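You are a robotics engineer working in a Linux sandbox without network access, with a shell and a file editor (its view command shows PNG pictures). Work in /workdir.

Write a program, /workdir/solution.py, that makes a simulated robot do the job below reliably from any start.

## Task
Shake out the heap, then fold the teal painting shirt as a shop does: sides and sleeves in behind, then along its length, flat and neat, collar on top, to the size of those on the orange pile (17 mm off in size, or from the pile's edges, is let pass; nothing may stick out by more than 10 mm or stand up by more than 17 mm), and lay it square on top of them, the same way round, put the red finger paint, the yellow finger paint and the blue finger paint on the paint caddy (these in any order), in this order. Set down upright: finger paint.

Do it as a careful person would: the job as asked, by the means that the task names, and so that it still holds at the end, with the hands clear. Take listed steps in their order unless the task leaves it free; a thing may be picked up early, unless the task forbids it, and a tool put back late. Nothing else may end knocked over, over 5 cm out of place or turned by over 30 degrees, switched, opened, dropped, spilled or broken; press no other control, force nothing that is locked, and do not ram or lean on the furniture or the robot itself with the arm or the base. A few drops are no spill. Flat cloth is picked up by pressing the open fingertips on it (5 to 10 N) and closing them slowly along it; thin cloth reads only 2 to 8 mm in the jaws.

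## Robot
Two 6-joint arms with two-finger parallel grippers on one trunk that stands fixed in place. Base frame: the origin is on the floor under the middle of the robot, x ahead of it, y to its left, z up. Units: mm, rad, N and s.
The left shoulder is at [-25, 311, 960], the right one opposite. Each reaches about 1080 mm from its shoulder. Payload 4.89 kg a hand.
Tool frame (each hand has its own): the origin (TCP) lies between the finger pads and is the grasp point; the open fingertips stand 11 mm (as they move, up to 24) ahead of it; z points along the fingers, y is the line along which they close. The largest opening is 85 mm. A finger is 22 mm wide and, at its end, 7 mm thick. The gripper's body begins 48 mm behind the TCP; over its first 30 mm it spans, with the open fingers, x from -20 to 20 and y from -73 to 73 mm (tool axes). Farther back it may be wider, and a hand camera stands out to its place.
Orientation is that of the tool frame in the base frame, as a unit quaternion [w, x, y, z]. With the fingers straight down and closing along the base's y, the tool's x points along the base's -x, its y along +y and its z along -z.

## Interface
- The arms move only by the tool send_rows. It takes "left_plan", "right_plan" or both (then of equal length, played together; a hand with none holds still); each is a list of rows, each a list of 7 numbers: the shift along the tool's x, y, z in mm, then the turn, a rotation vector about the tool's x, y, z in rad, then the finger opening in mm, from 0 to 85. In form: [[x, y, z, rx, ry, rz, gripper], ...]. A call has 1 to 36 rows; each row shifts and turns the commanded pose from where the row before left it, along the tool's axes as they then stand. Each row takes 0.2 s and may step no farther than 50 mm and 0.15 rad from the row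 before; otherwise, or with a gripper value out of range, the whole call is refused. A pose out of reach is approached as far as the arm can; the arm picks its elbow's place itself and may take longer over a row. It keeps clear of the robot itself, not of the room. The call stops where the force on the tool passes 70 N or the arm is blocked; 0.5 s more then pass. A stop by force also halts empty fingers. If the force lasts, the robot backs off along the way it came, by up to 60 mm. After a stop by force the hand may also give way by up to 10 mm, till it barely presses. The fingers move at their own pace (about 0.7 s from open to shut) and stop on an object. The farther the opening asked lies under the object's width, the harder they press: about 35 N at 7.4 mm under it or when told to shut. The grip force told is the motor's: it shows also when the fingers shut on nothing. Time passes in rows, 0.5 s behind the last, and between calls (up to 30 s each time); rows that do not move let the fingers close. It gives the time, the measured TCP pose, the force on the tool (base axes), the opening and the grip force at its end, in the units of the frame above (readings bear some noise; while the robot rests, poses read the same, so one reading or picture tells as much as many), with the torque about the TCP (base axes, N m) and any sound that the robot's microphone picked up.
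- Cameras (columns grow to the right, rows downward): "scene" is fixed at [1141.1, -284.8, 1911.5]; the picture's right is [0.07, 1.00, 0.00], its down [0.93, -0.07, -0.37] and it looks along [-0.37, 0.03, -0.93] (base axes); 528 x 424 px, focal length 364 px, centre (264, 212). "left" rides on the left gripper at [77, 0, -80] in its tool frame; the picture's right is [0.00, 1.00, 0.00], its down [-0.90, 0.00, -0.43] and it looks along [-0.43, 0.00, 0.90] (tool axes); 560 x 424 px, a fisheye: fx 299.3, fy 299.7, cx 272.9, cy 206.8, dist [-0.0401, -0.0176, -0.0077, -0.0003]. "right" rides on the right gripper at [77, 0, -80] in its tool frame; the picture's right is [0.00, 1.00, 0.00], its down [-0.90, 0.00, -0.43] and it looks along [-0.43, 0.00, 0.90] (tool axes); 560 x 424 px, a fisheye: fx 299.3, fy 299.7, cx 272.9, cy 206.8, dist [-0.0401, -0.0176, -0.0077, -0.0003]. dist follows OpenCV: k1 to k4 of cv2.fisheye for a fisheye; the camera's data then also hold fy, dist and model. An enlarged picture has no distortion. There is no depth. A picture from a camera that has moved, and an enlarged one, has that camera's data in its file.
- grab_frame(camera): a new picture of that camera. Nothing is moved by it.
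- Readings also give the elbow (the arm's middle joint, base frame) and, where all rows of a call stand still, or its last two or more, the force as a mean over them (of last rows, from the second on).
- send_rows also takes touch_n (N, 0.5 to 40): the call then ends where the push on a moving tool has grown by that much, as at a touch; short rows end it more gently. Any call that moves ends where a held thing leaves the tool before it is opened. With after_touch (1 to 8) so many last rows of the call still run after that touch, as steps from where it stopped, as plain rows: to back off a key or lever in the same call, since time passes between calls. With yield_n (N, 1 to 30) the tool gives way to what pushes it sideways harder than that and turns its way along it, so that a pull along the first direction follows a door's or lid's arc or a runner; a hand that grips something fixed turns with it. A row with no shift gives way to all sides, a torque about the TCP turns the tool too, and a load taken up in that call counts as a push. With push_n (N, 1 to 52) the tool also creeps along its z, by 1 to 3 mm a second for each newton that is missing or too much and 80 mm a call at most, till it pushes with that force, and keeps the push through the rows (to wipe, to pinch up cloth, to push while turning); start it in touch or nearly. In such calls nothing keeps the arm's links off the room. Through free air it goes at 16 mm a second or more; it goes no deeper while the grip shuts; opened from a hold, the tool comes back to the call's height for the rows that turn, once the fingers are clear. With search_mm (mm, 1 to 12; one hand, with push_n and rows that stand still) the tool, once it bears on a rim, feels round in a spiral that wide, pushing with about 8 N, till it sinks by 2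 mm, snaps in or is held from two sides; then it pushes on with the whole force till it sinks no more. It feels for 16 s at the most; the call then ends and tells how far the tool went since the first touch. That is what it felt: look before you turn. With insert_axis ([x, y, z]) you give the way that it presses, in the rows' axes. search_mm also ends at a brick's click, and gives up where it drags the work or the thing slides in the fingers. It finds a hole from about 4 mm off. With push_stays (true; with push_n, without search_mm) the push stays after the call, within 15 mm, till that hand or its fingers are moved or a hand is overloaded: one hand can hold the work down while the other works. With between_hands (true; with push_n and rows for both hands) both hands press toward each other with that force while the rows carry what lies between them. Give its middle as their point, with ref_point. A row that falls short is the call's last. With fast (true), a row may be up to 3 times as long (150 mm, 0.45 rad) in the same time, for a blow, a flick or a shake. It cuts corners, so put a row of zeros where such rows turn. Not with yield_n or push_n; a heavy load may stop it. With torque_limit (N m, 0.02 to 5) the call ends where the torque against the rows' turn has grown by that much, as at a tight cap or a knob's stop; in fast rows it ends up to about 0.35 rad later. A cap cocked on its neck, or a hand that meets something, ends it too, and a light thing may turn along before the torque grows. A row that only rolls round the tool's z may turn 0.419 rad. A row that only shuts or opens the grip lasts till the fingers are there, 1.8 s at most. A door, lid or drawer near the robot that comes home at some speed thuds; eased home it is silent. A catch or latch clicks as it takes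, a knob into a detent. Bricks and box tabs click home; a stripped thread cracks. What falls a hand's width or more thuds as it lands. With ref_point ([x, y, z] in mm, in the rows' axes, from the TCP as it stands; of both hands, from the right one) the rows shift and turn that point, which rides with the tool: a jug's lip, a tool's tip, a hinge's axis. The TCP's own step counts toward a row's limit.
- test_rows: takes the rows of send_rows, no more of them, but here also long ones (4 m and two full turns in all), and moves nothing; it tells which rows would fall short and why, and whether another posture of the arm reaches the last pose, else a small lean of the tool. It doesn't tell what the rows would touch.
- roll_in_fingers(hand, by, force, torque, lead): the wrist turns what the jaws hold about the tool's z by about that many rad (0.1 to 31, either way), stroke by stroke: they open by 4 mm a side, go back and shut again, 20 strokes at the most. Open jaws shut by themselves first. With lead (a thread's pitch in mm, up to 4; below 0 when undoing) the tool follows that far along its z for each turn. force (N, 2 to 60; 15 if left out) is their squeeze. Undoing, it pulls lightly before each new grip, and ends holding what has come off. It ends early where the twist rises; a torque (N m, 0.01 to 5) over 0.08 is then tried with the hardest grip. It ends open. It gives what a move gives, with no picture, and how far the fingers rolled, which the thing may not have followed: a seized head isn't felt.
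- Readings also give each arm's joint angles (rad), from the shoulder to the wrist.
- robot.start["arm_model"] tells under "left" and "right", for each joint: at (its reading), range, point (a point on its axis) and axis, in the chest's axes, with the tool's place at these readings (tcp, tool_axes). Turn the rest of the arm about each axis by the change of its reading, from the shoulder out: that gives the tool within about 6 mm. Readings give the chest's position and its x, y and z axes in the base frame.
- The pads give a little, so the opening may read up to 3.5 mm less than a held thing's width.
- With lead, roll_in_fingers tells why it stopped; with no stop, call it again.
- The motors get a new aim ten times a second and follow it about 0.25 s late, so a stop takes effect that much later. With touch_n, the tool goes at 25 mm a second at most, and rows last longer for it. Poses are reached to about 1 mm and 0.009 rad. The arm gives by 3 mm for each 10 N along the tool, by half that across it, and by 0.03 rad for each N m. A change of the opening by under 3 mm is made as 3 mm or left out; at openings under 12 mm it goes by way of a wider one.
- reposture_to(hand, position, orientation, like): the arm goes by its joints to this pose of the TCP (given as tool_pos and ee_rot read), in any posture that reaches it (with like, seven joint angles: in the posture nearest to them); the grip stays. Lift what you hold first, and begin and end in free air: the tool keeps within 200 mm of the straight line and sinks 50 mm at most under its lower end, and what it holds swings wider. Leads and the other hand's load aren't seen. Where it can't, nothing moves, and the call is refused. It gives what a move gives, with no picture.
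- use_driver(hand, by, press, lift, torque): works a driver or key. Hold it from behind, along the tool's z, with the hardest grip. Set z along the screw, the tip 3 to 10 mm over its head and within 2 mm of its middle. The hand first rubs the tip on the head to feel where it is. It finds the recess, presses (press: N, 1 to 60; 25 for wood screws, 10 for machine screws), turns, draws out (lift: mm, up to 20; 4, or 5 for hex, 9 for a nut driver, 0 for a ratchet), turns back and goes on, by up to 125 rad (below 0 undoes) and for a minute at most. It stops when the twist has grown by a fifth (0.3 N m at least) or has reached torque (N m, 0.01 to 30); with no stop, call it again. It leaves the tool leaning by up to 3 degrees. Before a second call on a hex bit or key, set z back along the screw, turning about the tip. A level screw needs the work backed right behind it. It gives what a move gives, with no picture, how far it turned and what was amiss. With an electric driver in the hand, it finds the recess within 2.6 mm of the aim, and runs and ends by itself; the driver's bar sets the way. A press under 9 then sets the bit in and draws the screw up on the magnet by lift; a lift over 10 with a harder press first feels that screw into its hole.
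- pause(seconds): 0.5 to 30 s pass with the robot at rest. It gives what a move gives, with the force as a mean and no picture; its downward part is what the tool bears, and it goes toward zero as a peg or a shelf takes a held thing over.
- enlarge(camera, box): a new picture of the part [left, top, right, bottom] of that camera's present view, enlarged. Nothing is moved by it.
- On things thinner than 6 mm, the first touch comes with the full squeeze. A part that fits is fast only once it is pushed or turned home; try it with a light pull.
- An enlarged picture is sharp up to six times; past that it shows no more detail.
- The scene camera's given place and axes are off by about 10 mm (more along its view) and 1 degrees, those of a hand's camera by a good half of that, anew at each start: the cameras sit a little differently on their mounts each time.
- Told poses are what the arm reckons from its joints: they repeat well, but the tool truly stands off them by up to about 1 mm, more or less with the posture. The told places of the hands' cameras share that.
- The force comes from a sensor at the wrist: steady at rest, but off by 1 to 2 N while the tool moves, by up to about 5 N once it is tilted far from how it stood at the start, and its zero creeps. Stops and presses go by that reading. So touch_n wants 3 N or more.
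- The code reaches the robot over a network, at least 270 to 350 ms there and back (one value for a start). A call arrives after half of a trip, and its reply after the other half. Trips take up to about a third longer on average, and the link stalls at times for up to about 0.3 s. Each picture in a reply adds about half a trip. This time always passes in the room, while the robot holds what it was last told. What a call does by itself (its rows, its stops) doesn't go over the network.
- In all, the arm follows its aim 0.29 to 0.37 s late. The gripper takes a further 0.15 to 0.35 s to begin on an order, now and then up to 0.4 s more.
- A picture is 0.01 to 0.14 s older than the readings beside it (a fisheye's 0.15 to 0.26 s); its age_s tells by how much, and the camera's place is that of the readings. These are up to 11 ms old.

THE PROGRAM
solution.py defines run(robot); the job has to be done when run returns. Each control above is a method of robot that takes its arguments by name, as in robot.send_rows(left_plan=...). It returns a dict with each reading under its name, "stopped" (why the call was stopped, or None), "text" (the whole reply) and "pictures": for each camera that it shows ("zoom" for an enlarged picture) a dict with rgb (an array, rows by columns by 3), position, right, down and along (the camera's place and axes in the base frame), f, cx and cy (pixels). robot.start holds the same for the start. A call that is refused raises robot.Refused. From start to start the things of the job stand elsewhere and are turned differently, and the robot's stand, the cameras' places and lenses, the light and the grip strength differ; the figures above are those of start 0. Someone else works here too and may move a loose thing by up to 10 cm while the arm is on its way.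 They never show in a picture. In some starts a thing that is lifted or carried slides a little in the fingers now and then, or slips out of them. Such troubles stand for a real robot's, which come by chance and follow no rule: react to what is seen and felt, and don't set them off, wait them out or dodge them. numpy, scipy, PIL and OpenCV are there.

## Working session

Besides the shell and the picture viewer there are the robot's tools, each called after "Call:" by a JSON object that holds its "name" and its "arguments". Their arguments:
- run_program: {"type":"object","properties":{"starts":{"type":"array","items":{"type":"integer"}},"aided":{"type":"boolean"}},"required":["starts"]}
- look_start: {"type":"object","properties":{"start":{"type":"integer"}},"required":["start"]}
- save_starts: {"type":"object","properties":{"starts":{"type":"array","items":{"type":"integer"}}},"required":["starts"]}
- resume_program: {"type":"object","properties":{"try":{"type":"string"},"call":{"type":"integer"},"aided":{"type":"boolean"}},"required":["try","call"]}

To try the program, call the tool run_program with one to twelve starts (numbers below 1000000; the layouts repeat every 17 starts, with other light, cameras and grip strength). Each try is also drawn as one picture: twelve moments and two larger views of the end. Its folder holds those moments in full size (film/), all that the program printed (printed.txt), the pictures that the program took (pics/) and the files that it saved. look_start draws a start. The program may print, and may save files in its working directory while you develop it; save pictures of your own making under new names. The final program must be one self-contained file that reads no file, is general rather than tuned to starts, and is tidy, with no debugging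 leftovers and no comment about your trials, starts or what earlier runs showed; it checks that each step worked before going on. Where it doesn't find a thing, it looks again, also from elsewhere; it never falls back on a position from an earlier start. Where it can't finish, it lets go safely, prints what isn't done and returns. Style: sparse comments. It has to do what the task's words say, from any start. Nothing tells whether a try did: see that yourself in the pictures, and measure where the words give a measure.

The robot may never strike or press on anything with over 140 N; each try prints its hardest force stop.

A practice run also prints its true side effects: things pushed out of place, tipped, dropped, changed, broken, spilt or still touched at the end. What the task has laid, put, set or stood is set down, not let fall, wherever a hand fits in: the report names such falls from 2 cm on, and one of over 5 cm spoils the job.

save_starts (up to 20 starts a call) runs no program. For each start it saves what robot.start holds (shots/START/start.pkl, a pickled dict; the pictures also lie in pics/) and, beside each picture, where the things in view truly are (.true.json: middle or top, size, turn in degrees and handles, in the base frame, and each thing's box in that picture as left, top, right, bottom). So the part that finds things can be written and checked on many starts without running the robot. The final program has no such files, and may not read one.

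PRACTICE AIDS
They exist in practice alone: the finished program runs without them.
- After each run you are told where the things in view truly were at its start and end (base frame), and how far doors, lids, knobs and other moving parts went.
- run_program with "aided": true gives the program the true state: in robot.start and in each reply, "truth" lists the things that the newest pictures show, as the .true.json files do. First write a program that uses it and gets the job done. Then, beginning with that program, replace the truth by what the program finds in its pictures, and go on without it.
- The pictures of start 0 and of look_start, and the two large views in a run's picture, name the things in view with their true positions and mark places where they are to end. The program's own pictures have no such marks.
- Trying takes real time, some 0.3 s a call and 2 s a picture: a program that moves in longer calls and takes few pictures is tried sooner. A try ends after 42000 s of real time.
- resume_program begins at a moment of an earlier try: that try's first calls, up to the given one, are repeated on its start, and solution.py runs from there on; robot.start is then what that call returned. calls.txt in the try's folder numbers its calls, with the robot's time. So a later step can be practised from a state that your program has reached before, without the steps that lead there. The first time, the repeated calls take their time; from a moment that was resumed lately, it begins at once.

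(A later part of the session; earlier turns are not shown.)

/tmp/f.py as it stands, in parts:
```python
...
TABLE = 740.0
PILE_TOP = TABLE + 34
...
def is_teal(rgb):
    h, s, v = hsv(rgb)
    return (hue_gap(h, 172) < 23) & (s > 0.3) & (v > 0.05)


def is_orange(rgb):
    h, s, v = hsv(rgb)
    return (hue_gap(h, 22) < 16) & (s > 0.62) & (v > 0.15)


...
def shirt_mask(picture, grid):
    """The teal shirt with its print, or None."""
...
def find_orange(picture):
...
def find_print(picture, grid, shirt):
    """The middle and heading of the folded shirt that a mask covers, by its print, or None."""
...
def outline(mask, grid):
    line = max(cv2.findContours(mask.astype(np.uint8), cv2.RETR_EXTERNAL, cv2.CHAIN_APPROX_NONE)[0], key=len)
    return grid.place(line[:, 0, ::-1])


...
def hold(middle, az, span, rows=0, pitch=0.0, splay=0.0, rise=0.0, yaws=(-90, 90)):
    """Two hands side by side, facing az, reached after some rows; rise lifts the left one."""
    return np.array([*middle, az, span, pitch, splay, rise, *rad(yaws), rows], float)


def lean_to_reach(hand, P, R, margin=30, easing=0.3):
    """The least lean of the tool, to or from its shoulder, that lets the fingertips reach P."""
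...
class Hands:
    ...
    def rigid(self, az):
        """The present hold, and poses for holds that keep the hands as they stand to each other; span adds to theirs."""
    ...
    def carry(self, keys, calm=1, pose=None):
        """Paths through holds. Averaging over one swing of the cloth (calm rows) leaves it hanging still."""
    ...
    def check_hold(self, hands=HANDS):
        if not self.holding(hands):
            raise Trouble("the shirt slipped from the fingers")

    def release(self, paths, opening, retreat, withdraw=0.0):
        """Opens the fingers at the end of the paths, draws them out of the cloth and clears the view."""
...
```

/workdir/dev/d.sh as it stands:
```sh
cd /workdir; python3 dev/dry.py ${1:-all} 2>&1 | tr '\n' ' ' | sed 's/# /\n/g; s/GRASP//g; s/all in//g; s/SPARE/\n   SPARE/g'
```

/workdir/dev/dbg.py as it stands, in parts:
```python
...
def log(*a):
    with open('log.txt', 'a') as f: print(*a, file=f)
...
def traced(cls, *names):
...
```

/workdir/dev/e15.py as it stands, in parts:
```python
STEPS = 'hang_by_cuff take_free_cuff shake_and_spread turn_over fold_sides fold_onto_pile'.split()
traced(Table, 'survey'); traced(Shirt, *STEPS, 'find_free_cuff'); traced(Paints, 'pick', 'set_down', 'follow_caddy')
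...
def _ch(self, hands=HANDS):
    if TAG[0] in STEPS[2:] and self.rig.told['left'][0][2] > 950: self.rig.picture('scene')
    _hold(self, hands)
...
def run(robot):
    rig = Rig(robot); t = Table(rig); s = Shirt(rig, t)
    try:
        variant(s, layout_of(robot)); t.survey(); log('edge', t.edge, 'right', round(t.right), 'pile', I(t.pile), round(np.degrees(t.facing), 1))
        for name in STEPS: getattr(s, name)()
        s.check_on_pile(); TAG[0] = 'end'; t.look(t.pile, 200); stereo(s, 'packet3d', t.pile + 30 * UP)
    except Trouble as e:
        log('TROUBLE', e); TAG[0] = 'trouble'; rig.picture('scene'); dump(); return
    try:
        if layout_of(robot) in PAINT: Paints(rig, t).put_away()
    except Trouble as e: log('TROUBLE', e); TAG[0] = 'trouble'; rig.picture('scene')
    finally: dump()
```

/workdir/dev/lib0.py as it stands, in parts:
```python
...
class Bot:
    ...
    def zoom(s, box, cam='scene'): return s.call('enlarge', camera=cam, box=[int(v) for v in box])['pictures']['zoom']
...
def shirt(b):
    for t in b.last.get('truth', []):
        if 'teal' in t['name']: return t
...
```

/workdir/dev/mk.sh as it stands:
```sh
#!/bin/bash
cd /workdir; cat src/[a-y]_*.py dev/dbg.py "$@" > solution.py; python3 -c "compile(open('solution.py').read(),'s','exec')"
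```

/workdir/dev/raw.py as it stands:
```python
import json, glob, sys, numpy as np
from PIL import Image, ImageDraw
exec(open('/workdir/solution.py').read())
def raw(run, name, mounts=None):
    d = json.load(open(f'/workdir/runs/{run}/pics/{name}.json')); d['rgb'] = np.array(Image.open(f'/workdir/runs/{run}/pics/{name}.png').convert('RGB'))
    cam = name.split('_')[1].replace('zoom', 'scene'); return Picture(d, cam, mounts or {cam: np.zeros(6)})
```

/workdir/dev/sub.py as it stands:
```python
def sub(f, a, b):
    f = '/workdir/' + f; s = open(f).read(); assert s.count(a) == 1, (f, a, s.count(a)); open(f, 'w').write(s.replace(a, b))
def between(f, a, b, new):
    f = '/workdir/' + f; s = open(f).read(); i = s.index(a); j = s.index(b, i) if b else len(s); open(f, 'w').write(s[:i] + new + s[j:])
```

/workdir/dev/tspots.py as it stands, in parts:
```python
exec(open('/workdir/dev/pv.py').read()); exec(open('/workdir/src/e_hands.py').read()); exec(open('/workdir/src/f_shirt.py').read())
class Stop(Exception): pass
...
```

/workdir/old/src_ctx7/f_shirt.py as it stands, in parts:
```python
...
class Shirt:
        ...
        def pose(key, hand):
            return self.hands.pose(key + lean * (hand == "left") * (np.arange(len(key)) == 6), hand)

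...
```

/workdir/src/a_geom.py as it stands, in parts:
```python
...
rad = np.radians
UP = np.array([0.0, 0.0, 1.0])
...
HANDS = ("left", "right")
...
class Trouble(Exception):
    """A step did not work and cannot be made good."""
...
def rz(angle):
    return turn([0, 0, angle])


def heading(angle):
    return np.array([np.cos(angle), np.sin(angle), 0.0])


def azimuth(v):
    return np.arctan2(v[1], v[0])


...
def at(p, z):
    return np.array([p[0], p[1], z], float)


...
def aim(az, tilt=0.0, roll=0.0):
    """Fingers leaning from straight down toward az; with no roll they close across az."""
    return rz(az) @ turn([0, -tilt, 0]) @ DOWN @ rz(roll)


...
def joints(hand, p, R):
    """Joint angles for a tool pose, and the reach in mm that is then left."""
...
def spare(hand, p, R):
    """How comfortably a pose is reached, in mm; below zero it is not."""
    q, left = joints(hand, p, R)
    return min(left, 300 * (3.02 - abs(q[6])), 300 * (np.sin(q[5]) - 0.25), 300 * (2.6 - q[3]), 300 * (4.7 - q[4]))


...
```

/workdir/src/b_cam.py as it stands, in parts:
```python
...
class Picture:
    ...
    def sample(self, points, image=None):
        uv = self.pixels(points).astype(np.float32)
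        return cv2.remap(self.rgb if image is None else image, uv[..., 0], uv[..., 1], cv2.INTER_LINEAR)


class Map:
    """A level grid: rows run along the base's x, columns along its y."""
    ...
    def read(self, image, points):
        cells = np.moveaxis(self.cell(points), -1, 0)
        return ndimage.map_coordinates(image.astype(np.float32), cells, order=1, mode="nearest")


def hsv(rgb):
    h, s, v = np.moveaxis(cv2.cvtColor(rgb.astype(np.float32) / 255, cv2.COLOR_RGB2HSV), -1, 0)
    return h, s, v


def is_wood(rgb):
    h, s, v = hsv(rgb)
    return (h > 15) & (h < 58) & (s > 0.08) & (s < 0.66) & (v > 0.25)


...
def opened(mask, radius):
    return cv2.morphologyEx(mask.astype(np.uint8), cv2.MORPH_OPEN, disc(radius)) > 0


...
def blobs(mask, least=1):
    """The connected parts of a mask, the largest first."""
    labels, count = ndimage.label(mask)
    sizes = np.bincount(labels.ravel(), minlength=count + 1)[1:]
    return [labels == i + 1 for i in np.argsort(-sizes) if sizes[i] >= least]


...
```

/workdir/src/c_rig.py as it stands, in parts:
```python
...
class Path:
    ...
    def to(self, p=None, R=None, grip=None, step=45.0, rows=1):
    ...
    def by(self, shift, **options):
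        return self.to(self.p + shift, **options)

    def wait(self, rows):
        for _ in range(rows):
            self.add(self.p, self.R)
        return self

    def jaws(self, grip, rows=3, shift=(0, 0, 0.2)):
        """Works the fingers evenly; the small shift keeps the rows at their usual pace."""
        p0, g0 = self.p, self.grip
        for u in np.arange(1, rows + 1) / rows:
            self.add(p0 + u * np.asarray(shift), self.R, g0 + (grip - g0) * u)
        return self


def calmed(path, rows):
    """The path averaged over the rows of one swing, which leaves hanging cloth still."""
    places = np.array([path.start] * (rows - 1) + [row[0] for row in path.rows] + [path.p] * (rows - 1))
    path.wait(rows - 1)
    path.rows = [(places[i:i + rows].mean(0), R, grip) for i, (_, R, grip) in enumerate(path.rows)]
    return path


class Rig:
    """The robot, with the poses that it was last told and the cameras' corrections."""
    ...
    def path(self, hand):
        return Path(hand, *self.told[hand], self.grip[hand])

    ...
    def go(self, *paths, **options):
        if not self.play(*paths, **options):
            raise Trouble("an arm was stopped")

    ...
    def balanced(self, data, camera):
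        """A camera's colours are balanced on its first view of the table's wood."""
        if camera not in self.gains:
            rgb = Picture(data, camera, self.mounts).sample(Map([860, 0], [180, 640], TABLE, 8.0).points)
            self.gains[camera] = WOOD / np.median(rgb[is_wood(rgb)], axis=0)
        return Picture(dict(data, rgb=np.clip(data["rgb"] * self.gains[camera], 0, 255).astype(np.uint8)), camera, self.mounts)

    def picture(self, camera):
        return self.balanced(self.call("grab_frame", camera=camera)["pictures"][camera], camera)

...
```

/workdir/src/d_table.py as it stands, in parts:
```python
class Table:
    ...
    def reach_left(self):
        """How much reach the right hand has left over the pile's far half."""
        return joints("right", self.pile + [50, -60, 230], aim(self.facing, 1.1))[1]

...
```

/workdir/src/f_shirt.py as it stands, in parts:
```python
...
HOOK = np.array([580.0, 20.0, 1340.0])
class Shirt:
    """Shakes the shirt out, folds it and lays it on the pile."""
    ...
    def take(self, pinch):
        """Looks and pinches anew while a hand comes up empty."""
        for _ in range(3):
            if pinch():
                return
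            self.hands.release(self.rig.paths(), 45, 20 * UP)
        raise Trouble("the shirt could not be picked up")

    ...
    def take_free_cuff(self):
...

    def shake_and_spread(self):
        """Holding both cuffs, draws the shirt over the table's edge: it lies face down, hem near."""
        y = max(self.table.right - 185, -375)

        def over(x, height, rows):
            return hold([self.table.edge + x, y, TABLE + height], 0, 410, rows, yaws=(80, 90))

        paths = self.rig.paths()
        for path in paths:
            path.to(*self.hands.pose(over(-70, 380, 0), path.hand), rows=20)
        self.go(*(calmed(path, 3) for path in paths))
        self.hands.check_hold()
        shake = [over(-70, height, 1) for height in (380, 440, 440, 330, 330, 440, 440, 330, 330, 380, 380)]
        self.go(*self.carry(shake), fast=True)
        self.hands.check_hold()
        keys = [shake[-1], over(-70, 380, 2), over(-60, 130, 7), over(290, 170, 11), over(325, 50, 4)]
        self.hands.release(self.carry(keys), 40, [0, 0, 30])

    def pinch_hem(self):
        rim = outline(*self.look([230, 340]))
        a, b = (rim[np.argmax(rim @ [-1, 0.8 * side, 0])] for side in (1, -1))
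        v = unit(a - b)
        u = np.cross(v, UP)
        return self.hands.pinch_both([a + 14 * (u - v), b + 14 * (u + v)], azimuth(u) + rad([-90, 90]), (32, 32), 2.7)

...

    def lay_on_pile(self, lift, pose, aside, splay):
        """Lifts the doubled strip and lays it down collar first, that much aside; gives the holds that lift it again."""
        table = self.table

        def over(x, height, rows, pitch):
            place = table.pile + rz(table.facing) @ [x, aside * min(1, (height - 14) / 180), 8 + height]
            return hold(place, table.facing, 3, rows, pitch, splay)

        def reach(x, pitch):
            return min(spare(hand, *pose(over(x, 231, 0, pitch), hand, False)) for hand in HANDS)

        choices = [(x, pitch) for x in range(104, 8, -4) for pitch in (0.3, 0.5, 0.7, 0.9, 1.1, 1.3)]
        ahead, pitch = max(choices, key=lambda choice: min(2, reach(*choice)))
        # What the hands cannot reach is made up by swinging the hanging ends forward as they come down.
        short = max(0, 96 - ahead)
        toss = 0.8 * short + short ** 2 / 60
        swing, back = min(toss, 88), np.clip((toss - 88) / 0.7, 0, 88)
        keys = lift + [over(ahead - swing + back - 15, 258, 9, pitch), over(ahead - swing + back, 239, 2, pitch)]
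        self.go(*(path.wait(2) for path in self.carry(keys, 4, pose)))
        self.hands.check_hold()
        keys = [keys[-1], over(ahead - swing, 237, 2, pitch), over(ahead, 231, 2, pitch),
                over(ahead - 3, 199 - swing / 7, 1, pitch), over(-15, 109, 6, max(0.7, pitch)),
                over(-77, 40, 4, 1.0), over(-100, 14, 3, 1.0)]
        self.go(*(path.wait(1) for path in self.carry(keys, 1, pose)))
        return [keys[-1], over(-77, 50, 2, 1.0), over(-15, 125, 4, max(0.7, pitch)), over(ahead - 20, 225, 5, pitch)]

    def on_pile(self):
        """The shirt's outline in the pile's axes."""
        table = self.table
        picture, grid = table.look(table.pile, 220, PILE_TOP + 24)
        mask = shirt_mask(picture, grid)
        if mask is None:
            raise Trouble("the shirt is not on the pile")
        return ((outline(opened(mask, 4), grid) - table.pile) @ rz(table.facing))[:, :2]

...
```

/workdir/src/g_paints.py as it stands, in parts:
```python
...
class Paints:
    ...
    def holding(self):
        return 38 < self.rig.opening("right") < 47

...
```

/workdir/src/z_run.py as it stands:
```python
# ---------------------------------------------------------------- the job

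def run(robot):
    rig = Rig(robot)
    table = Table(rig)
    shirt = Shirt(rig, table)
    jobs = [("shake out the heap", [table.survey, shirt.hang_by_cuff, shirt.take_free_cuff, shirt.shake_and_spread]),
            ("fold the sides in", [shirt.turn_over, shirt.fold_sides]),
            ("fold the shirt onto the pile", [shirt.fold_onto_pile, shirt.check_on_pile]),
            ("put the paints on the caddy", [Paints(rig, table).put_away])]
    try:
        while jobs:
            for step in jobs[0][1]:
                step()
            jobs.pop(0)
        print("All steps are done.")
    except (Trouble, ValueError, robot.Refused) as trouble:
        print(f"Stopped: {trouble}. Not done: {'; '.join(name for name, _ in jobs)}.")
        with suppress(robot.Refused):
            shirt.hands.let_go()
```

View /workdir/pics/st.png

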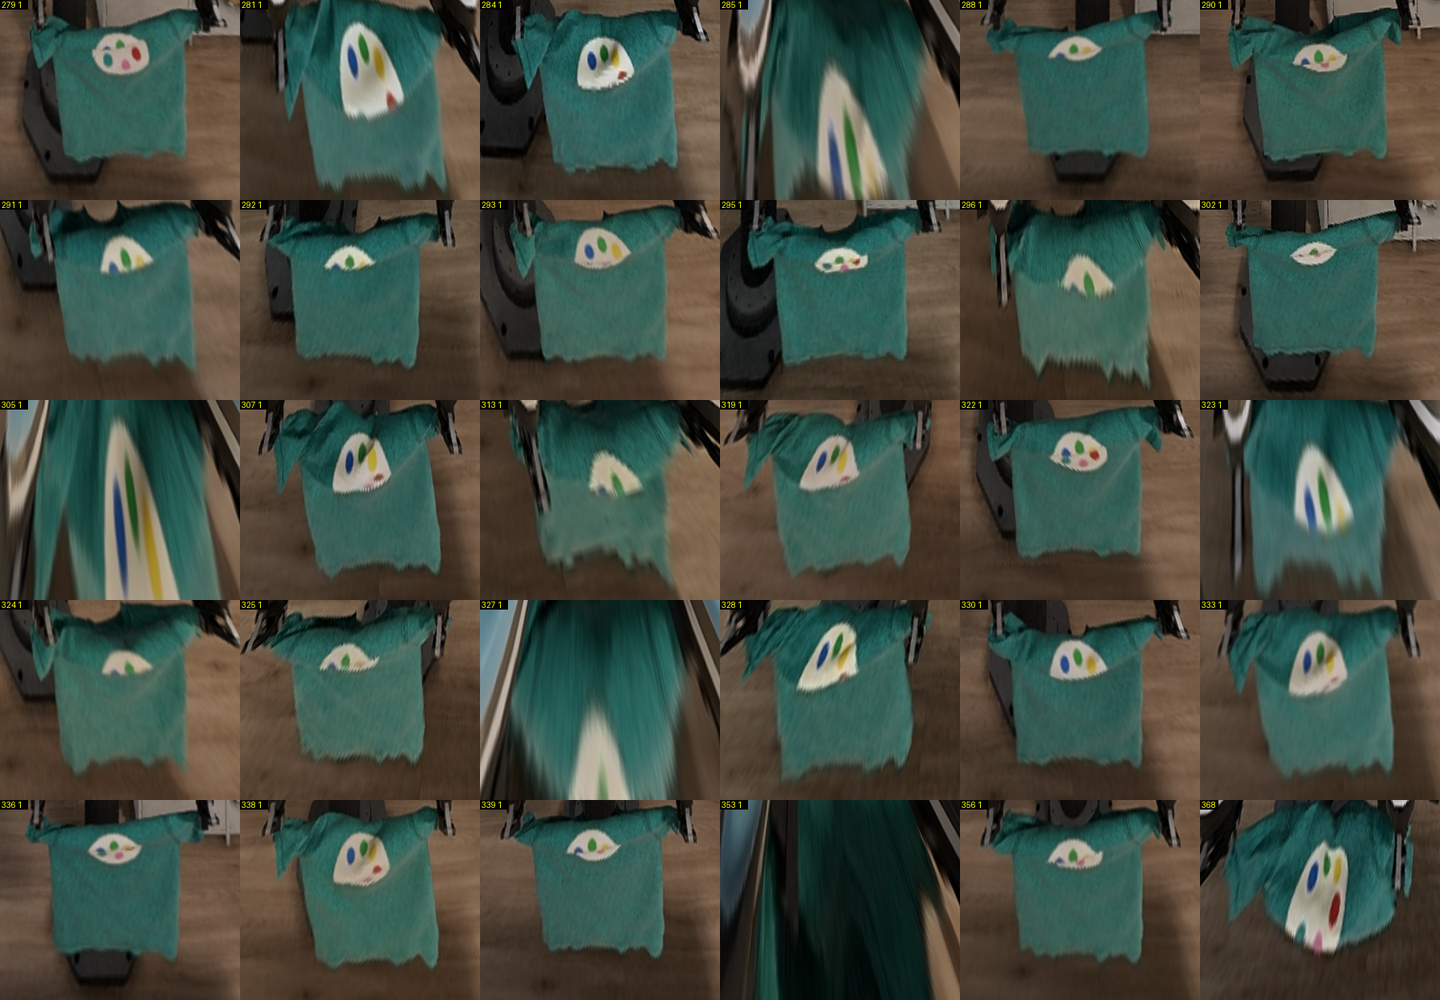

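```bash
cd /workdir; cat > dev/sg.py <<'E'
"""sg.py run[,run]: signed edges of the packet (unaided tries), before and after the release."""
exec(open('/workdir/dev/raw.py').read()); import os
for n_ in sys.argv[1].split(','):
  for d in sorted(glob.glob(f'/workdir/runs/{int(n_):03d}_*')):
    r = os.path.basename(d); names = sorted(os.path.basename(f)[:-4] for f in glob.glob(d + '/pics/*zoom.png'))
    rig = Rig.__new__(Rig); rig.gains = {}; rig.mounts = {'scene': np.zeros(6)}
    p0 = rig.balanced(raw(r, '000_scene').data, 'scene'); o = find_orange(p0)
    if o is None: continue
    g = Map(o.mean(0), 240, PILE_TOP); pile = None; out = []
    for n in names:
        p = rig.balanced(raw(r, n).data, 'scene'); rgb = p.sample(g.points)
        if (rgb[120:-120, 120:-120].max(-1) > 0).mean() < .97: continue
        if is_teal(rgb[150:-150, 150:-150]).mean() < 0.3:
            parts = blobs(opened(is_orange(rgb), 4), 8000); f = parts and find_print(p, g, parts[0])
            if f: pile = f
        elif pile:
            g2 = Map(pile[0], 220, PILE_TOP + 24); m = shirt_mask(p, g2); rim = ((outline(opened(m, 4), g2) - pile[0]) @ rz(pile[1]))[:, :2]
            sh = rim[np.abs(rim[:, 0] - 65) < 20, 1]
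            out.append(f"x {rim[:,0].min()+114.5:.0f} {rim[:,0].max()-114.5:.0f} L {rim[:,1].max()-94.5:.0f} R {-rim[:,1].min()-94.5:.0f} sh {sh.max()-94.5:.0f} {-sh.min()-94.5:.0f}")
    if pile: print(r[9:], 'L', int(r[9:]) % 17, 'far', round(joints('right', pile[0] + [50, -60, 230], aim(pile[1], 1.1))[1]), round(np.degrees(pile[1])), ' | '.join(out[:3]))
E
python3 dev/sg.py 38,35,34
```

```text
357 L 0 far 108 -2 x 4 -0 L -3 R 18 sh -3 18 | x 0 -1 L -3 R 17 sh -3 17
358 L 1 far -4 0 x 3 3 L 4 R 12 sh -6 12 | x 2 5 L 3 R 14 sh -5 13
359 L 2 far 6 6 x 5 -16 L -7 R 10 sh -9 10 | x -2 -15 L -7 R 11 sh -9 11
360 L 3 far 142 -10 x -85 -20 L -87 R 154 sh -122 121 | x 4 -3 L 10 R -7 sh 10 -8 | x 0 -2 L 10 R -6 sh 9 -6
361 L 4 far -19 9 x 2 -6 L -6 R 17 sh -6 17 | x -4 -3 L 9 R 9 sh 9 9
362 L 5 far 217 29 x 2 -1 L 7 R 2 sh 7 1 | x -1 1 L 8 R 6 sh 8 4
363 L 6 far 194 11 x 3 -2 L -1 R 12 sh -1 12 | x -3 -2 L -1 R 12 sh -1 12
364 L 7 far -6 13 x 3 -2 L -0 R 4 sh -0 4 | x -2 -2 L 2 R 7 sh 2 7
365 L 8 far 113 -11 x 1 -6 L 3 R 2 sh 3 2 | x 1 -5 L 3 R 2 sh 3 2
366 L 9 far 77 -21 x 4 1 L -0 R -8 sh -0 -8 | x 2 4 L -4 R 3 sh -4 3
367 L 10 far 35 -10 x 5 -5 L 8 R -3 sh 7 -3 | x 3 -2 L 8 R -0 sh 7 -1
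368 L 11 far 152 -18 
290 L 1 far -11 1 x -2 -4 L -1 R 12 sh -1 12 | x -2 -4 L -1 R 12 sh -1 12
291 L 2 far 23 5 x -3 -7 L -5 R 6 sh -5 6 | x -3 -6 L -5 R 6 sh -5 6
292 L 3 far 142 -7 x -75 -4 L -101 R 149 sh -110 121 | x 1 1 L 2 R 0 sh 2 0 | x 1 1 L 3 R 0 sh 3 0
293 L 4 far 3 9 x -0 -0 L -1 R 12 sh -1 12 | x -0 -0 L -1 R 12 sh -1 12
295 L 6 far 135 11 x 3 5 L 0 R 5 sh 0 5 | x 2 5 L 0 R 5 sh 0 5
296 L 7 far 25 13 x -0 -7 L -6 R 20 sh -8 20 | x 0 -6 L -6 R 20 sh -8 20
302 L 13 far 30 6 x 1 7 L 2 R 1 sh 2 1 | x 1 7 L 2 R 1 sh 2 1
305 L 16 far -92 -18 x -0 -2 L 3 R 3 sh 3 3 | x -0 -2 L 3 R 3 sh 3 3
307 L 1 far -36 1 x 0 -5 L 4 R -1 sh 4 -1 | x 0 -5 L 4 R -1 sh 4 -1
313 L 7 far 9 13 x 0 -5 L 2 R 1 sh 2 1 | x 0 -4 L 3 R 1 sh 3 1
319 L 13 far -7 4 x 2 -6 L 13 R 0 sh 13 0 | x 2 -6 L 13 R 0 sh 13 0
322 L 16 far -70 -16 x -1 -4 L -3 R 7 sh -6 7 | x -1 -3 L -2 R 7 sh -6 7
272 L 0 far 108 0 x 1 -8 L 2 R -2 sh 2 -3 | x 1 -7 L 2 R -2 sh 2 -3
273 L 1 far -34 0 x 2 -5 L 2 R 12 sh 2 12 | x 2 -4 L 2 R 13 sh 2 13
274 L 2 far 34 5 x 1 -15 L -6 R 2 sh -8 2 | x 1 -15 L -6 R 2 sh -8 2
275 L 3 far 125 -7 x 4 3 L 5 R 3 sh 5 3 | x 4 3 L 6 R 3 sh 6 3
276 L 4 far -7 8 x 2 -1 L -2 R 7 sh -2 7 | x 2 0 L -2 R 7 sh -2 7
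277 L 5 far 239 27 x 1 -7 L 2 R 7 sh 2 7 | x 1 -6 L 2 R 7 sh 2 7
278 L 6 far 184 11 x 2 2 L 12 R 1 sh 12 1 | x 1 2 L 12 R 1 sh 12 1
279 L 7 far 38 15 x 2 -2 L 4 R 1 sh 3 1 | x 1 -2 L 4 R 2 sh 4 2
281 L 9 far 81 -21 x 2 -5 L 5 R 3 sh 5 3 | x 2 -5 L 5 R 3 sh 5 3
284 L 12 far 171 3 x 3 -4 L -2 R -0 sh -3 -0 | x 4 -3 L -2 R -0 sh -3 -0
285 L 13 far 3 6 x -0 -10 L -5 R 1 sh -12 1 | x 0 -10 L -5 R 1 sh -13 1
288 L 16 far -59 -16 x -1 -1 L -7 R 14 sh -8 14 | x -1 -1 L -7 R 14 sh -8 14
```

```bash
cd /workdir; cat > dev/fz.py <<'E'
"""fz.py run/start ...: the last look at the packet, large."""
exec(open('/workdir/dev/raw.py').read()); import os
tiles = []
for a in sys.argv[1:]:
    n_, s = a.split('/'); r = f'{int(n_):03d}_start{s}'; d = '/workdir/runs/' + r
    names = sorted(os.path.basename(f)[:-4] for f in glob.glob(d + '/pics/*zoom.png')); o = find_orange(raw(r, '000_scene'))
    c = at(o.mean(0), 798); g = Map(c, [150, 135], 798, 0.6); seen = []
    for n in names:
        rgb = raw(r, n).sample(g.points)
        if is_teal(rgb).mean() > 0.15 and (rgb.max(-1) > 0).mean() > .97: seen.append((n, rgb))
    n, rgb = seen[-1]; rgb = np.clip(rgb * 1.5, 0, 255).astype(np.uint8); im = Image.fromarray(rgb[::-1, ::-1].copy()); ImageDraw.Draw(im).text((3, 3), s, fill='yellow'); tiles.append(np.array(im))
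while len(tiles) % 3: tiles.append(0 * tiles[0])
Image.fromarray(np.concatenate([np.concatenate(tiles[i:i + 3], 1) for i in range(0, len(tiles), 3)])).save('/workdir/pics/fin.png')
E
python3 dev/fz.py 38/359 34/274 34/285 38/357 38/358 38/361
```

```text
(no output)
```

View /workdir/pics/fin.png

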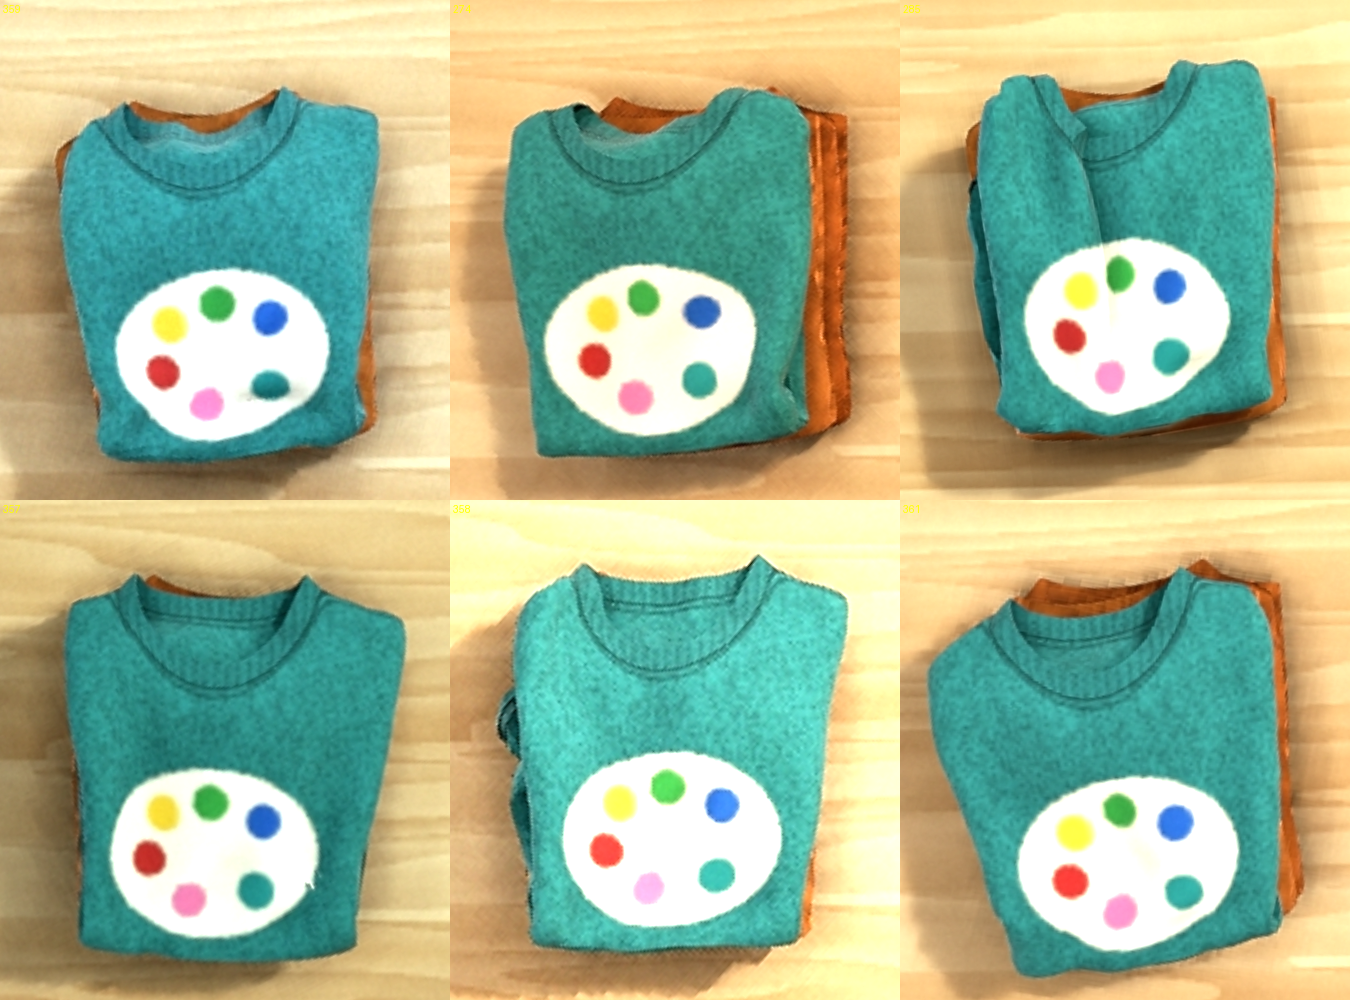

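```bash
cd /workdir; for r in 033 034 035 036; do for d in runs/${r}_*; do echo -n "$(basename $d | cut -c10-) L$(( $(basename $d | cut -c10-) % 17 )) $(grep -E 'ahead|LAID' $d/log.txt | tr -s ' ' | tr '\n' ' ' | cut -c1-150)"; echo; done; done; python3 dev/an.py 36 - 0.8 | sed 's/.*| x/x/'
```

```text
255 L0  ahead 104 pitch 0.5 
256 L1  ahead 64 pitch 1.1 
257 L2  ahead 84 pitch 1.1 
259 L4  ahead 52 pitch 1.1 
263 L8  ahead 104 pitch 0.5 
264 L9  ahead 104 pitch 1.1 
265 L10  ahead 104 pitch 0.5 
266 L11  ahead 104 pitch 0.5 
267 L12 
268 L13  ahead 76 pitch 1.1 
269 L14  ahead 104 pitch 0.5 
270 L15  ahead 104 pitch 1.1 
272 L0  ahead 104 pitch 0.5 
273 L1  ahead 68 pitch 1.1 
274 L2  ahead 92 pitch 1.1 
275 L3  ahead 104 pitch 1.3 
276 L4  ahead 64 pitch 1.1 
277 L5  ahead 104 pitch 0.5 
278 L6  ahead 104 pitch 0.5 
279 L7  ahead 68 pitch 1.3 
281 L9  ahead 104 pitch 0.9 
284 L12  ahead 104 pitch 0.3 
285 L13  ahead 76 pitch 1.1 
288 L16  ahead 32 pitch 1.1 
290 L1  ahead 64 pitch 1.1 
291 L2  ahead 92 pitch 1.1 
292 L3  ahead 104 pitch 1.1 
293 L4  ahead 64 pitch 1.1 
295 L6  ahead 104 pitch 0.5 
296 L7  ahead 60 pitch 1.1 
302 L13  ahead 76 pitch 1.1 
305 L16  ahead 40 pitch 1.1 
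307 L1  ahead 64 pitch 1.1 
313 L7  ahead 64 pitch 1.1 
319 L13  ahead 76 pitch 1.1 
322 L16  ahead 32 pitch 1.1 
323 L0  ahead 104 pitch 0.5  LAID 87 -97 far 105 top 822.0  ahead 104 pitch 0.5  LAID 88 -106 far 109 top 817.0  LAID 88 -108 far 110 top 817.0 
324 L1  ahead 64 pitch 1.1  LAID 105 -99 far 114 top 818.0  ahead 64 pitch 1.1  LAID 107 -103 far 114 top 818.0  LAID 107 -103 far 116 top 818.0 
325 L2  ahead 88 pitch 1.1  LAID 103 -87 far 109 top 824.0  ahead 92 pitch 1.1  LAID 99 -96 far 111 top 821.0  LAID 98 -97 far 112 top 821.0 
327 L4  ahead 64 pitch 1.1  LAID 88 -112 far 105 top 819.0  ahead 60 pitch 1.1  LAID 97 -109 far 101 top 817.0  ahead 56 pitch 1.1  LAID 103 -103 far 102 top
328 L5  ahead 104 pitch 0.5  LAID 97 -83 far 104 top 823.0  ahead 104 pitch 0.5  LAID 101 -98 far 106 top 823.0  LAID 100 -100 far 109 top 820.0 
330 L7  ahead 60 pitch 1.1  LAID 103 -111 far 115 top 827.0  ahead 60 pitch 1.1  LAID 107 -110 far 115 top 824.0  ahead 56 pitch 1.1  LAID 111 -107 far 114 t
333 L10  ahead 104 pitch 0.7  LAID 99 -85 far 114 top 829.0  ahead 104 pitch 0.5  LAID 101 -92 far 114 top 823.0  LAID 102 -94 far 117 top 822.0 
336 L13  ahead 72 pitch 1.1  LAID 104 -98 far 119 top 820.0  ahead 76 pitch 1.1  LAID 103 -108 far 122 top 820.0  ahead 72 pitch 1.1  LAID 105 -108 far 122 to
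338 L15  ahead 104 pitch 0.9  LAID 84 -111 far 110 top 823.0  ahead 104 pitch 1.1  LAID 91 -108 far 107 top 817.0  ahead 104 pitch 1.1  LAID 94 -108 far 107 t
339 L16  ahead 20 pitch 1.1  LAID 108 -90 far 101 top 834.0  ahead 36 pitch 1.1  LAID 102 -106 far 107 top 828.0  LAID 102 -106 far 106 top 829.0 
353 L13  ahead 72 pitch 1.1  LAID 96 -103 far 104 top 825.0  ahead 72 pitch 1.1  LAID 103 -104 far 103 top 823.0  LAID 104 -103 far 106 top 822.0 
356 L16  ahead 32 pitch 1.1  LAID 105 -93 far 119 top 826.0  ahead 44 pitch 1.1  LAID 102 -104 far 116 top 825.0  LAID 103 -106 far 119 top 825.0 
x -112..113 225x197 84/-75 85/-91 88/-105 tips 77 n -10 top 817 med 808
x -115..116 231x211 80/-76 92/-91 107/-103 tips 40 n 3 top 818 med 809
x -111..114 225x195 89/-76 93/-82 99/-94 tips 69 n 5 top 821 med 812
x -121..103 224x206 82/-78 96/-92 100/-102 tips 58 n 3 top 822 med 807 TROUBLE not on the caddy: yellow
x -116..108 224x202 90/-83 97/-97 102/-96 tips 19 n 2 top 820 med 808
x -116..116 232x217 83/-77 97/-92 111/-106 tips 37 n 0 top 825 med 807
x -113..118 231x197 87/-75 94/-85 101/-92 tips 72 n 4 top 822 med 811
x -112..125 237x214 85/-80 95/-94 106/-106 tips 47 n 5 top 819 med 806
x -117..108 225x203 81/-77 90/-93 95/-103 tips 70 n -7 top 816 med 808
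x -119..107 226x217 88/-79 108/-97 97/-102 tips 43 n 8 top 829 med 810
x -110..111 221x206 92/-71 94/-89 105/-101 tips 57 n 1 top 822 med 809
x -114..120 234x209 82/-76 100/-93 102/-103 tips 42 n -3 top 825 med 808
```

```bash
cd /workdir; cat dev/sub.py; cp -r src old/src_ctx_pre041; python3 - <<'E'
exec(open('/workdir/dev/sub.py').read())
f = 'src/f_shirt.py'; s = open(f).read()
a = s.index('    def shake_and_spread(self):'); b = s.index('    def pinch_hem(self):')
s = s[:a] + '''    def spread(self):
        """Holding both cuffs, shakes the shirt and draws it over the table's edge; tells whether it lies open."""
        rig, edge, y = self.rig, self.table.edge, max(self.table.right - 185, -375)

        def over(x, height, rows):
            return hold([edge + x, y, TABLE + height], 0, 410, rows, yaws=(80, 90))

        paths = rig.paths()
        for path in paths:
            path.to(*self.hands.pose(over(-70, 380, 0), path.hand), rows=20)
        self.go(*(calmed(path, 3) for path in paths))
        self.hands.check_hold(["left"])
        shake = [over(-70, height, 1) for height in (380, 440, 440, 330, 330, 440, 440, 330, 330, 380, 380)]
        self.go(*self.carry(shake), fast=True)
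        self.hands.check_hold(["left"])
        if self.hands.holding():
            keys = [shake[-1], over(-70, 380, 2), over(-60, 130, 7), over(290, 170, 11), over(325, 50, 4)]
            self.go(*self.carry(keys))
            bare = rig.picture("scene").sample(Map([edge + 150, y], [70, 130], TABLE + 4, 4.0).points)
            if (is_wood(bare) & (hsv(bare)[1] > 0.25)).mean() < 0.1:
                return True
            self.go(*self.carry([keys[-1], over(150, 260, 7), over(-70, 380, 8)]))
        self.go(rig.path("right").jaws(78).wait(3).by([0, -60, 40]))
        return False

    def shake_out(self):
        """The shirt then lies face down, hem near."""
        self.pick_up()
        for _ in range(3):
            self.take_free_cuff()
            if self.spread():
                self.hands.release(self.rig.paths(), 40, [0, 0, 30])
                return
            self.hang_up([self.table.edge - 70, 0, 1300], None)
        raise Trouble("the shirt does not come open")

''' + s[b:]
open(f, 'w').write(s)
E
grep -n "hang_by_cuff" -A8 src/f_shirt.py | head -20; cat dev/dry.py
```

```text
def sub(f, a, b):
    f = '/workdir/' + f; s = open(f).read(); assert s.count(a) == 1, (f, a, s.count(a)); open(f, 'w').write(s.replace(a, b))
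def between(f, a, b, new):
    f = '/workdir/' + f; s = open(f).read(); i = s.index(a); j = s.index(b, i) if b else len(s); open(f, 'w').write(s[:i] + new + s[j:])
56:    def hang_by_cuff(self):
57-        self.take(self.pinch_cuff)
58-        p, R = self.rig.told["left"]
59-        above, az = at(p + 20 * R[:, 2], 1000) - [20, 0, 0], azimuth(R[:, 1]) - np.pi / 2
60-        path = self.rig.path("left").to(above, lean_to_reach("left", above, aim(az))).to([660, 180, 1260], aim(az, rad(20)), step=40)
61-        self.go(calmed(path.to(HOOK, aim(rad(20), rad(15)), step=30), 6).wait(4))
62-        self.hands.check_hold(["left"])
63-
64-    def scan_path(self, degrees):
"""Dry run of solution.py against a fake robot that follows the rows, with made-up shirt masks."""
import sys, pickle, json, os, numpy as np
from scipy.spatial.transform import Rotation as Ro
src = open('/workdir/solution.py').read()
class Fake:
    class Refused(Exception): pass
    def __init__(f, s):
        f.start = pickle.load(open(f'/workdir/shots/{s}/start.pkl', 'rb')); f.st = dict(f.start); f.t = 0; f.st.pop('pictures')
        f.things = json.load(open(f'/workdir/shots/{s}/pics/000_scene.true.json'))['things']; f.st['stopped'] = None
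    def send_rows(f, fast=False, touch_n=None, **k):
        for h in ('left', 'right'):
            if h + '_plan' not in k: continue
            w, x, y, z = f.st[h + '_ee_rot']; R = Ro.from_quat([x, y, z, w]); p = np.array(f.st[h + '_tool_pos']); rows = k[h + '_plan']; assert len(rows) <= 36
            for i, r in enumerate(rows):
                if np.linalg.norm(r[:3]) > 50 * (3 if fast else 1) or np.linalg.norm(r[3:6]) > .15 * (3 if fast else 1): print('TOO LONG', h, i, np.round(r, 2), 't', f.t)
                p = p + R.apply(r[:3]); R = R * Ro.from_rotvec(r[3:6])
            x, y, z, w = R.as_quat(); f.st[h + '_ee_rot'] = [w, x, y, z]; f.st[h + '_tool_pos'] = list(p); f.st[h + '_opening'] = 41 if rows[-1][6] == 37 else max(5.4, rows[-1][6]); f.st[h + '_force'] = [0, 0, 9 * (p[2] < 770)]
        f.t += .2 * len(rows) + 1.2; f.st['time'] = round(f.t, 1); return dict(f.st)
    def grab_frame(f, camera): return dict(f.st, pictures={camera: f.start['pictures'][camera]})
    def enlarge(f, camera, box): return dict(f.st, pictures={'zoom': f.start['pictures'][camera]})
    def pause(f, seconds): return dict(f.st)
os.makedirs('/tmp/dry', exist_ok=True); os.chdir('/tmp/dry')
for s in (range(17) if sys.argv[1] == 'all' else map(int, sys.argv[1].split(','))):
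    open('log.txt', 'w').close(); g = {}; exec(src, g); F = Fake(s); g['F'] = F; g['LAYOUT'] = s; exec(open('/workdir/dev/hook.py').read(), g); g['run'](F)
    print('#', s, 't', round(F.t), ''.join('\n' + l[:170].rstrip() for l in open('log.txt') if len(sys.argv) > 2 or any(w in l for w in ('SPARE', 'SHORT', 'TROUBLE', 'GRASP', 'ahead'))))
```

```bash
cd /workdir; python3 - <<'E'
exec(open('/workdir/dev/sub.py').read())
f = 'src/f_shirt.py'
between(f, '    def hang_by_cuff(self):', '    def scan_path', '''    def hang(self, path):
        self.go(calmed(path.to(HOOK, aim(rad(20), rad(15)), step=30), 6).wait(4))
        self.hands.check_hold(["left"])

    def hang_by_cuff(self):
        self.take(self.pinch_cuff)
        p, R = self.rig.told["left"]
        above, az = at(p + 20 * R[:, 2], 1000) - [20, 0, 0], azimuth(R[:, 1]) - np.pi / 2
        path = self.rig.path("left").to(above, lean_to_reach("left", above, aim(az)))
        self.hang(path.to([660, 180, 1260], aim(az, rad(20)), step=40))

''')
between(f, '    def spread(self):', '    def pinch_hem(self):', '''    def shake_and_spread(self):
        """Holding both cuffs, draws the shirt over the table's edge; takes it back and tells so if it does not lie open."""
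        rig, edge, y = self.rig, self.table.edge, max(self.table.right - 185, -375)

        def over(x, height, rows):
            return hold([edge + x, y, TABLE + height], 0, 410, rows, yaws=(80, 90))

        paths = rig.paths()
        for path in paths:
            path.to(*self.hands.pose(over(-70, 380, 0), path.hand), rows=20)
        self.go(*(calmed(path, 3) for path in paths))
        shake = [over(-70, height, 1) for height in (380, 440, 440, 330, 330, 440, 440, 330, 330, 380, 380)]
        self.go(*self.carry(shake), fast=True)
        self.hands.check_hold(["left"])
        keys = [shake[-1], over(-70, 380, 2), over(-60, 130, 7), over(290, 170, 11), over(325, 50, 4)]
        self.go(*self.carry(keys))
        body = rig.picture("scene").sample(Map([edge + 150, y], [70, 130], TABLE + 4, 4.0).points)
        if self.hands.holding() and (is_wood(body) & (hsv(body)[1] > 0.25)).mean() < 0.1:
            return True
        self.go(*self.carry([keys[-1], over(180, 300, 8), over(-70, 440, 10)], 3))
        return False

    def shake_out(self):
        """The shirt then lies face down, hem near."""
        self.hang_by_cuff()
        for _ in range(3):
            self.take_free_cuff()
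            if self.shake_and_spread():
                return self.hands.release(self.rig.paths(), 40, [0, 0, 30])
            self.go(self.rig.path("right").jaws(78).wait(3).by([0, -60, 40]))
            self.hang(self.rig.path("left").by(140 * UP, step=30))
        raise Trouble("the shirt does not come open")

''')
sub('src/z_run.py', 'shirt.hang_by_cuff, shirt.take_free_cuff, shirt.shake_and_spread]', 'shirt.shake_out]')
between(f, '    def lay_on_pile(', '    def on_pile(self)', '''    def lay_on_pile(self, lift, pose, aside, splay, farther=0):
        """Lifts the doubled strip and lays it down collar first, that much aside; gives the holds that lift it again."""
        table = self.table

        def over(x, height, rows, pitch):
            place = table.pile + rz(table.facing) @ [x, aside * min(1, (height - 14) / 180), 8 + height]
            return hold(place, table.facing, 3, rows, pitch, splay)

        def reach(x, pitch):
            return min(spare(hand, *pose(over(x, 231, 0, pitch), hand, False)) for hand in HANDS)

        choices = [(x, pitch) for x in range(104, 8, -4) for pitch in (0.3, 0.5, 0.7, 0.9, 1.1, 1.3)]
        ahead, pitch = max(choices, key=lambda choice: min(2, reach(*choice)))
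        # What the hands cannot reach is made up by swinging the hanging ends forward as they come down.
        short = 104 + farther - ahead
        toss = 0.9 * short + short ** 3 / 6600
        swing, back = min(toss, 88), np.clip((toss - 88) / 0.7, 0, 88)
        keys = lift + [over(ahead - swing + back - 15, 258, 9, pitch), over(ahead - swing + back, 239, 2, pitch)]
        self.go(*(path.wait(2) for path in self.carry(keys, 4, pose)))
        self.hands.check_hold()
        keys = [keys[-1], over(ahead - swing, 237, 2, pitch), over(ahead, 231, 2, pitch),
                over(ahead - 3, 199 - swing / 7, 1, pitch), over(-15, 109, 6, max(0.7, pitch)),
                over(-77, 40, 4, 1.0), over(-100, 14, 3, 1.0)]
        self.go(*(path.wait(1) for path in self.carry(keys, 1, pose)))
        self.laid = keys, pose, swing
        return [keys[-1], over(-77, 50, 2, 1.0), over(-15, 125, 4, max(0.7, pitch)), over(ahead - 20, 225, 5, pitch)]

''')
sub('dev/dbg.py', "STEPS = 'hang_by_cuff take_free_cuff shake_and_spread turn_over fold_sides fold_onto_pile'.split()", "STEPS = 'hang_by_cuff take_free_cuff shake_and_spread turn_over fold_sides fold_onto_pile shake_out'.split()")
sub('dev/dbg.py', "for name in STEPS: getattr(s, name)()", "for name in [STEPS[6]] + STEPS[3:6]: getattr(s, name)()")
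sub('dev/dbg.py', "if TAG[0] in STEPS[2:] and", "if TAG[0] in STEPS[3:6] and")
E
cat > dev/e18.py <<'E'
# partial re-lay experiment
_on = Shirt.on_pile
def _o(s):
    old = TAG[0]; TAG[0] = 'laid'; rim = _on(s); TAG[0] = old; y = rim[np.abs(rim[:, 0] - 65) < 20, 1]
    log('  LAID', round(y.max()), round(y.min()), 'far', round(rim[:, 0].max()), 'top', getattr(s.rig, 'truth', {}).get('top_z')); s.skew = (y.max() + y.min()) / 2; return rim
Shirt.on_pile = _o
RAISE = [0]; REDO = [0]
def variant(s, k):
    RAISE[0] = 0 if k in (0, 1, 3, 7, 10, 16) else 12; REDO[0] = k in (0, 4, 9, 13, 11)
def nudge(s, shift):
    keys, pose, swing = s.laid; v = heading(s.table.facing + np.pi / 2); log('  NUDGE', round(shift), RAISE[0])
    def key(i, rows, side=0.0, up=0.0):
        k = keys[i].copy(); k[:3] += side * v + up * UP; k[-1] = rows; return k
    up = RAISE[0] - swing / 10
    ks = [keys[6], key(5, 2, 0, 5), key(4, 4, 0, 3), key(3, 5, 0, up), key(3, 3, shift, up), key(3, 1, shift, up), key(4, 6, shift * 0.55), key(5, 4, shift * 0.15), keys[6]]
    s.go(*(p.wait(1) for p in s.carry(ks, 1, pose)))
def _fold(self):
    self.take(self.pinch_middle)
    start, pose = self.hands.rigid(azimuth(self.along))
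    aside, splay = 3 if self.table.reach_left() < 20 else -2, 0.045
    lift = [start, hold(start[:3] + [0, 15, 60], start[3] - 0.05, 3, 2),
            hold(start[:3] + [10, 75, 220], start[3] - 0.35, 3, 5, 0, splay), hold(start[:3] + [40, 170, 300], 0.4, 3, 7, 0.15, splay)]
    self.lay_on_pile(lift, pose, aside, splay); self.on_pile(); s0 = self.skew
    nudge(self, 16 if s0 < 0 else -16); self.on_pile()
    nudge(self, -s0 - np.sign(self.skew) * 4); self.on_pile()
    self.hands.release(self.rig.paths(), 20, -34 * heading(self.table.facing) + 18 * UP)
Shirt.fold_onto_pile = _fold; traced(Shirt, 'fold_onto_pile')
_iw = is_wood
def is_wood(rgb):
    w = _iw(rgb)
    if TAG[0] == 'shake_and_spread' and rgb.shape[:2] == (35, 65):
        log('  BARE', (w & (hsv(rgb)[1] > 0.25)).mean().round(3), w.mean().round(3), is_teal(rgb).mean().round(3))
        if REDO[0]: REDO[0] = 0; log('  REDO'); return np.ones_like(w) if 0 else (_ for _ in ()).throw(KeyError()) if 0 else Forced()
        if 'F' in globals(): return w & False
    return w
class Forced:
    __array_priority__ = 100
    def __and__(s, o): return np.ones(1)
PAINT = (2, 7)
E
dev/mk.sh dev/e15.py dev/e18.py; dev/d.sh
```

```text
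Traceback (most recent call last):   File "/workdir/dev/dry.py", line 24, in <module>     open('log.txt', 'w').close(); g = {}; exec(src, g); F = Fake(s); g['F'] = F; g['LAYOUT'] = s; exec(open('/workdir/dev/hook.py').read(), g); g['run'](F)                                                                                                                                                 ~~~~~~~~^^^   File "<string>", line 1530, in run   File "<string>", line 1476, in f   File "<string>", line 1560, in _fold AttributeError: 'Shirt' object has no attribute 'skew' Traceback (most recent call last):
  File "<stdin>", line 78, in <module>
  File "<string>", line 2, in sub
AssertionError: ('/workdir/dev/dbg.py', "STEPS = 'hang_by_cuff take_free_cuff shake_and_spread turn_over fold_sides fold_onto_pile'.split()", 0)
```

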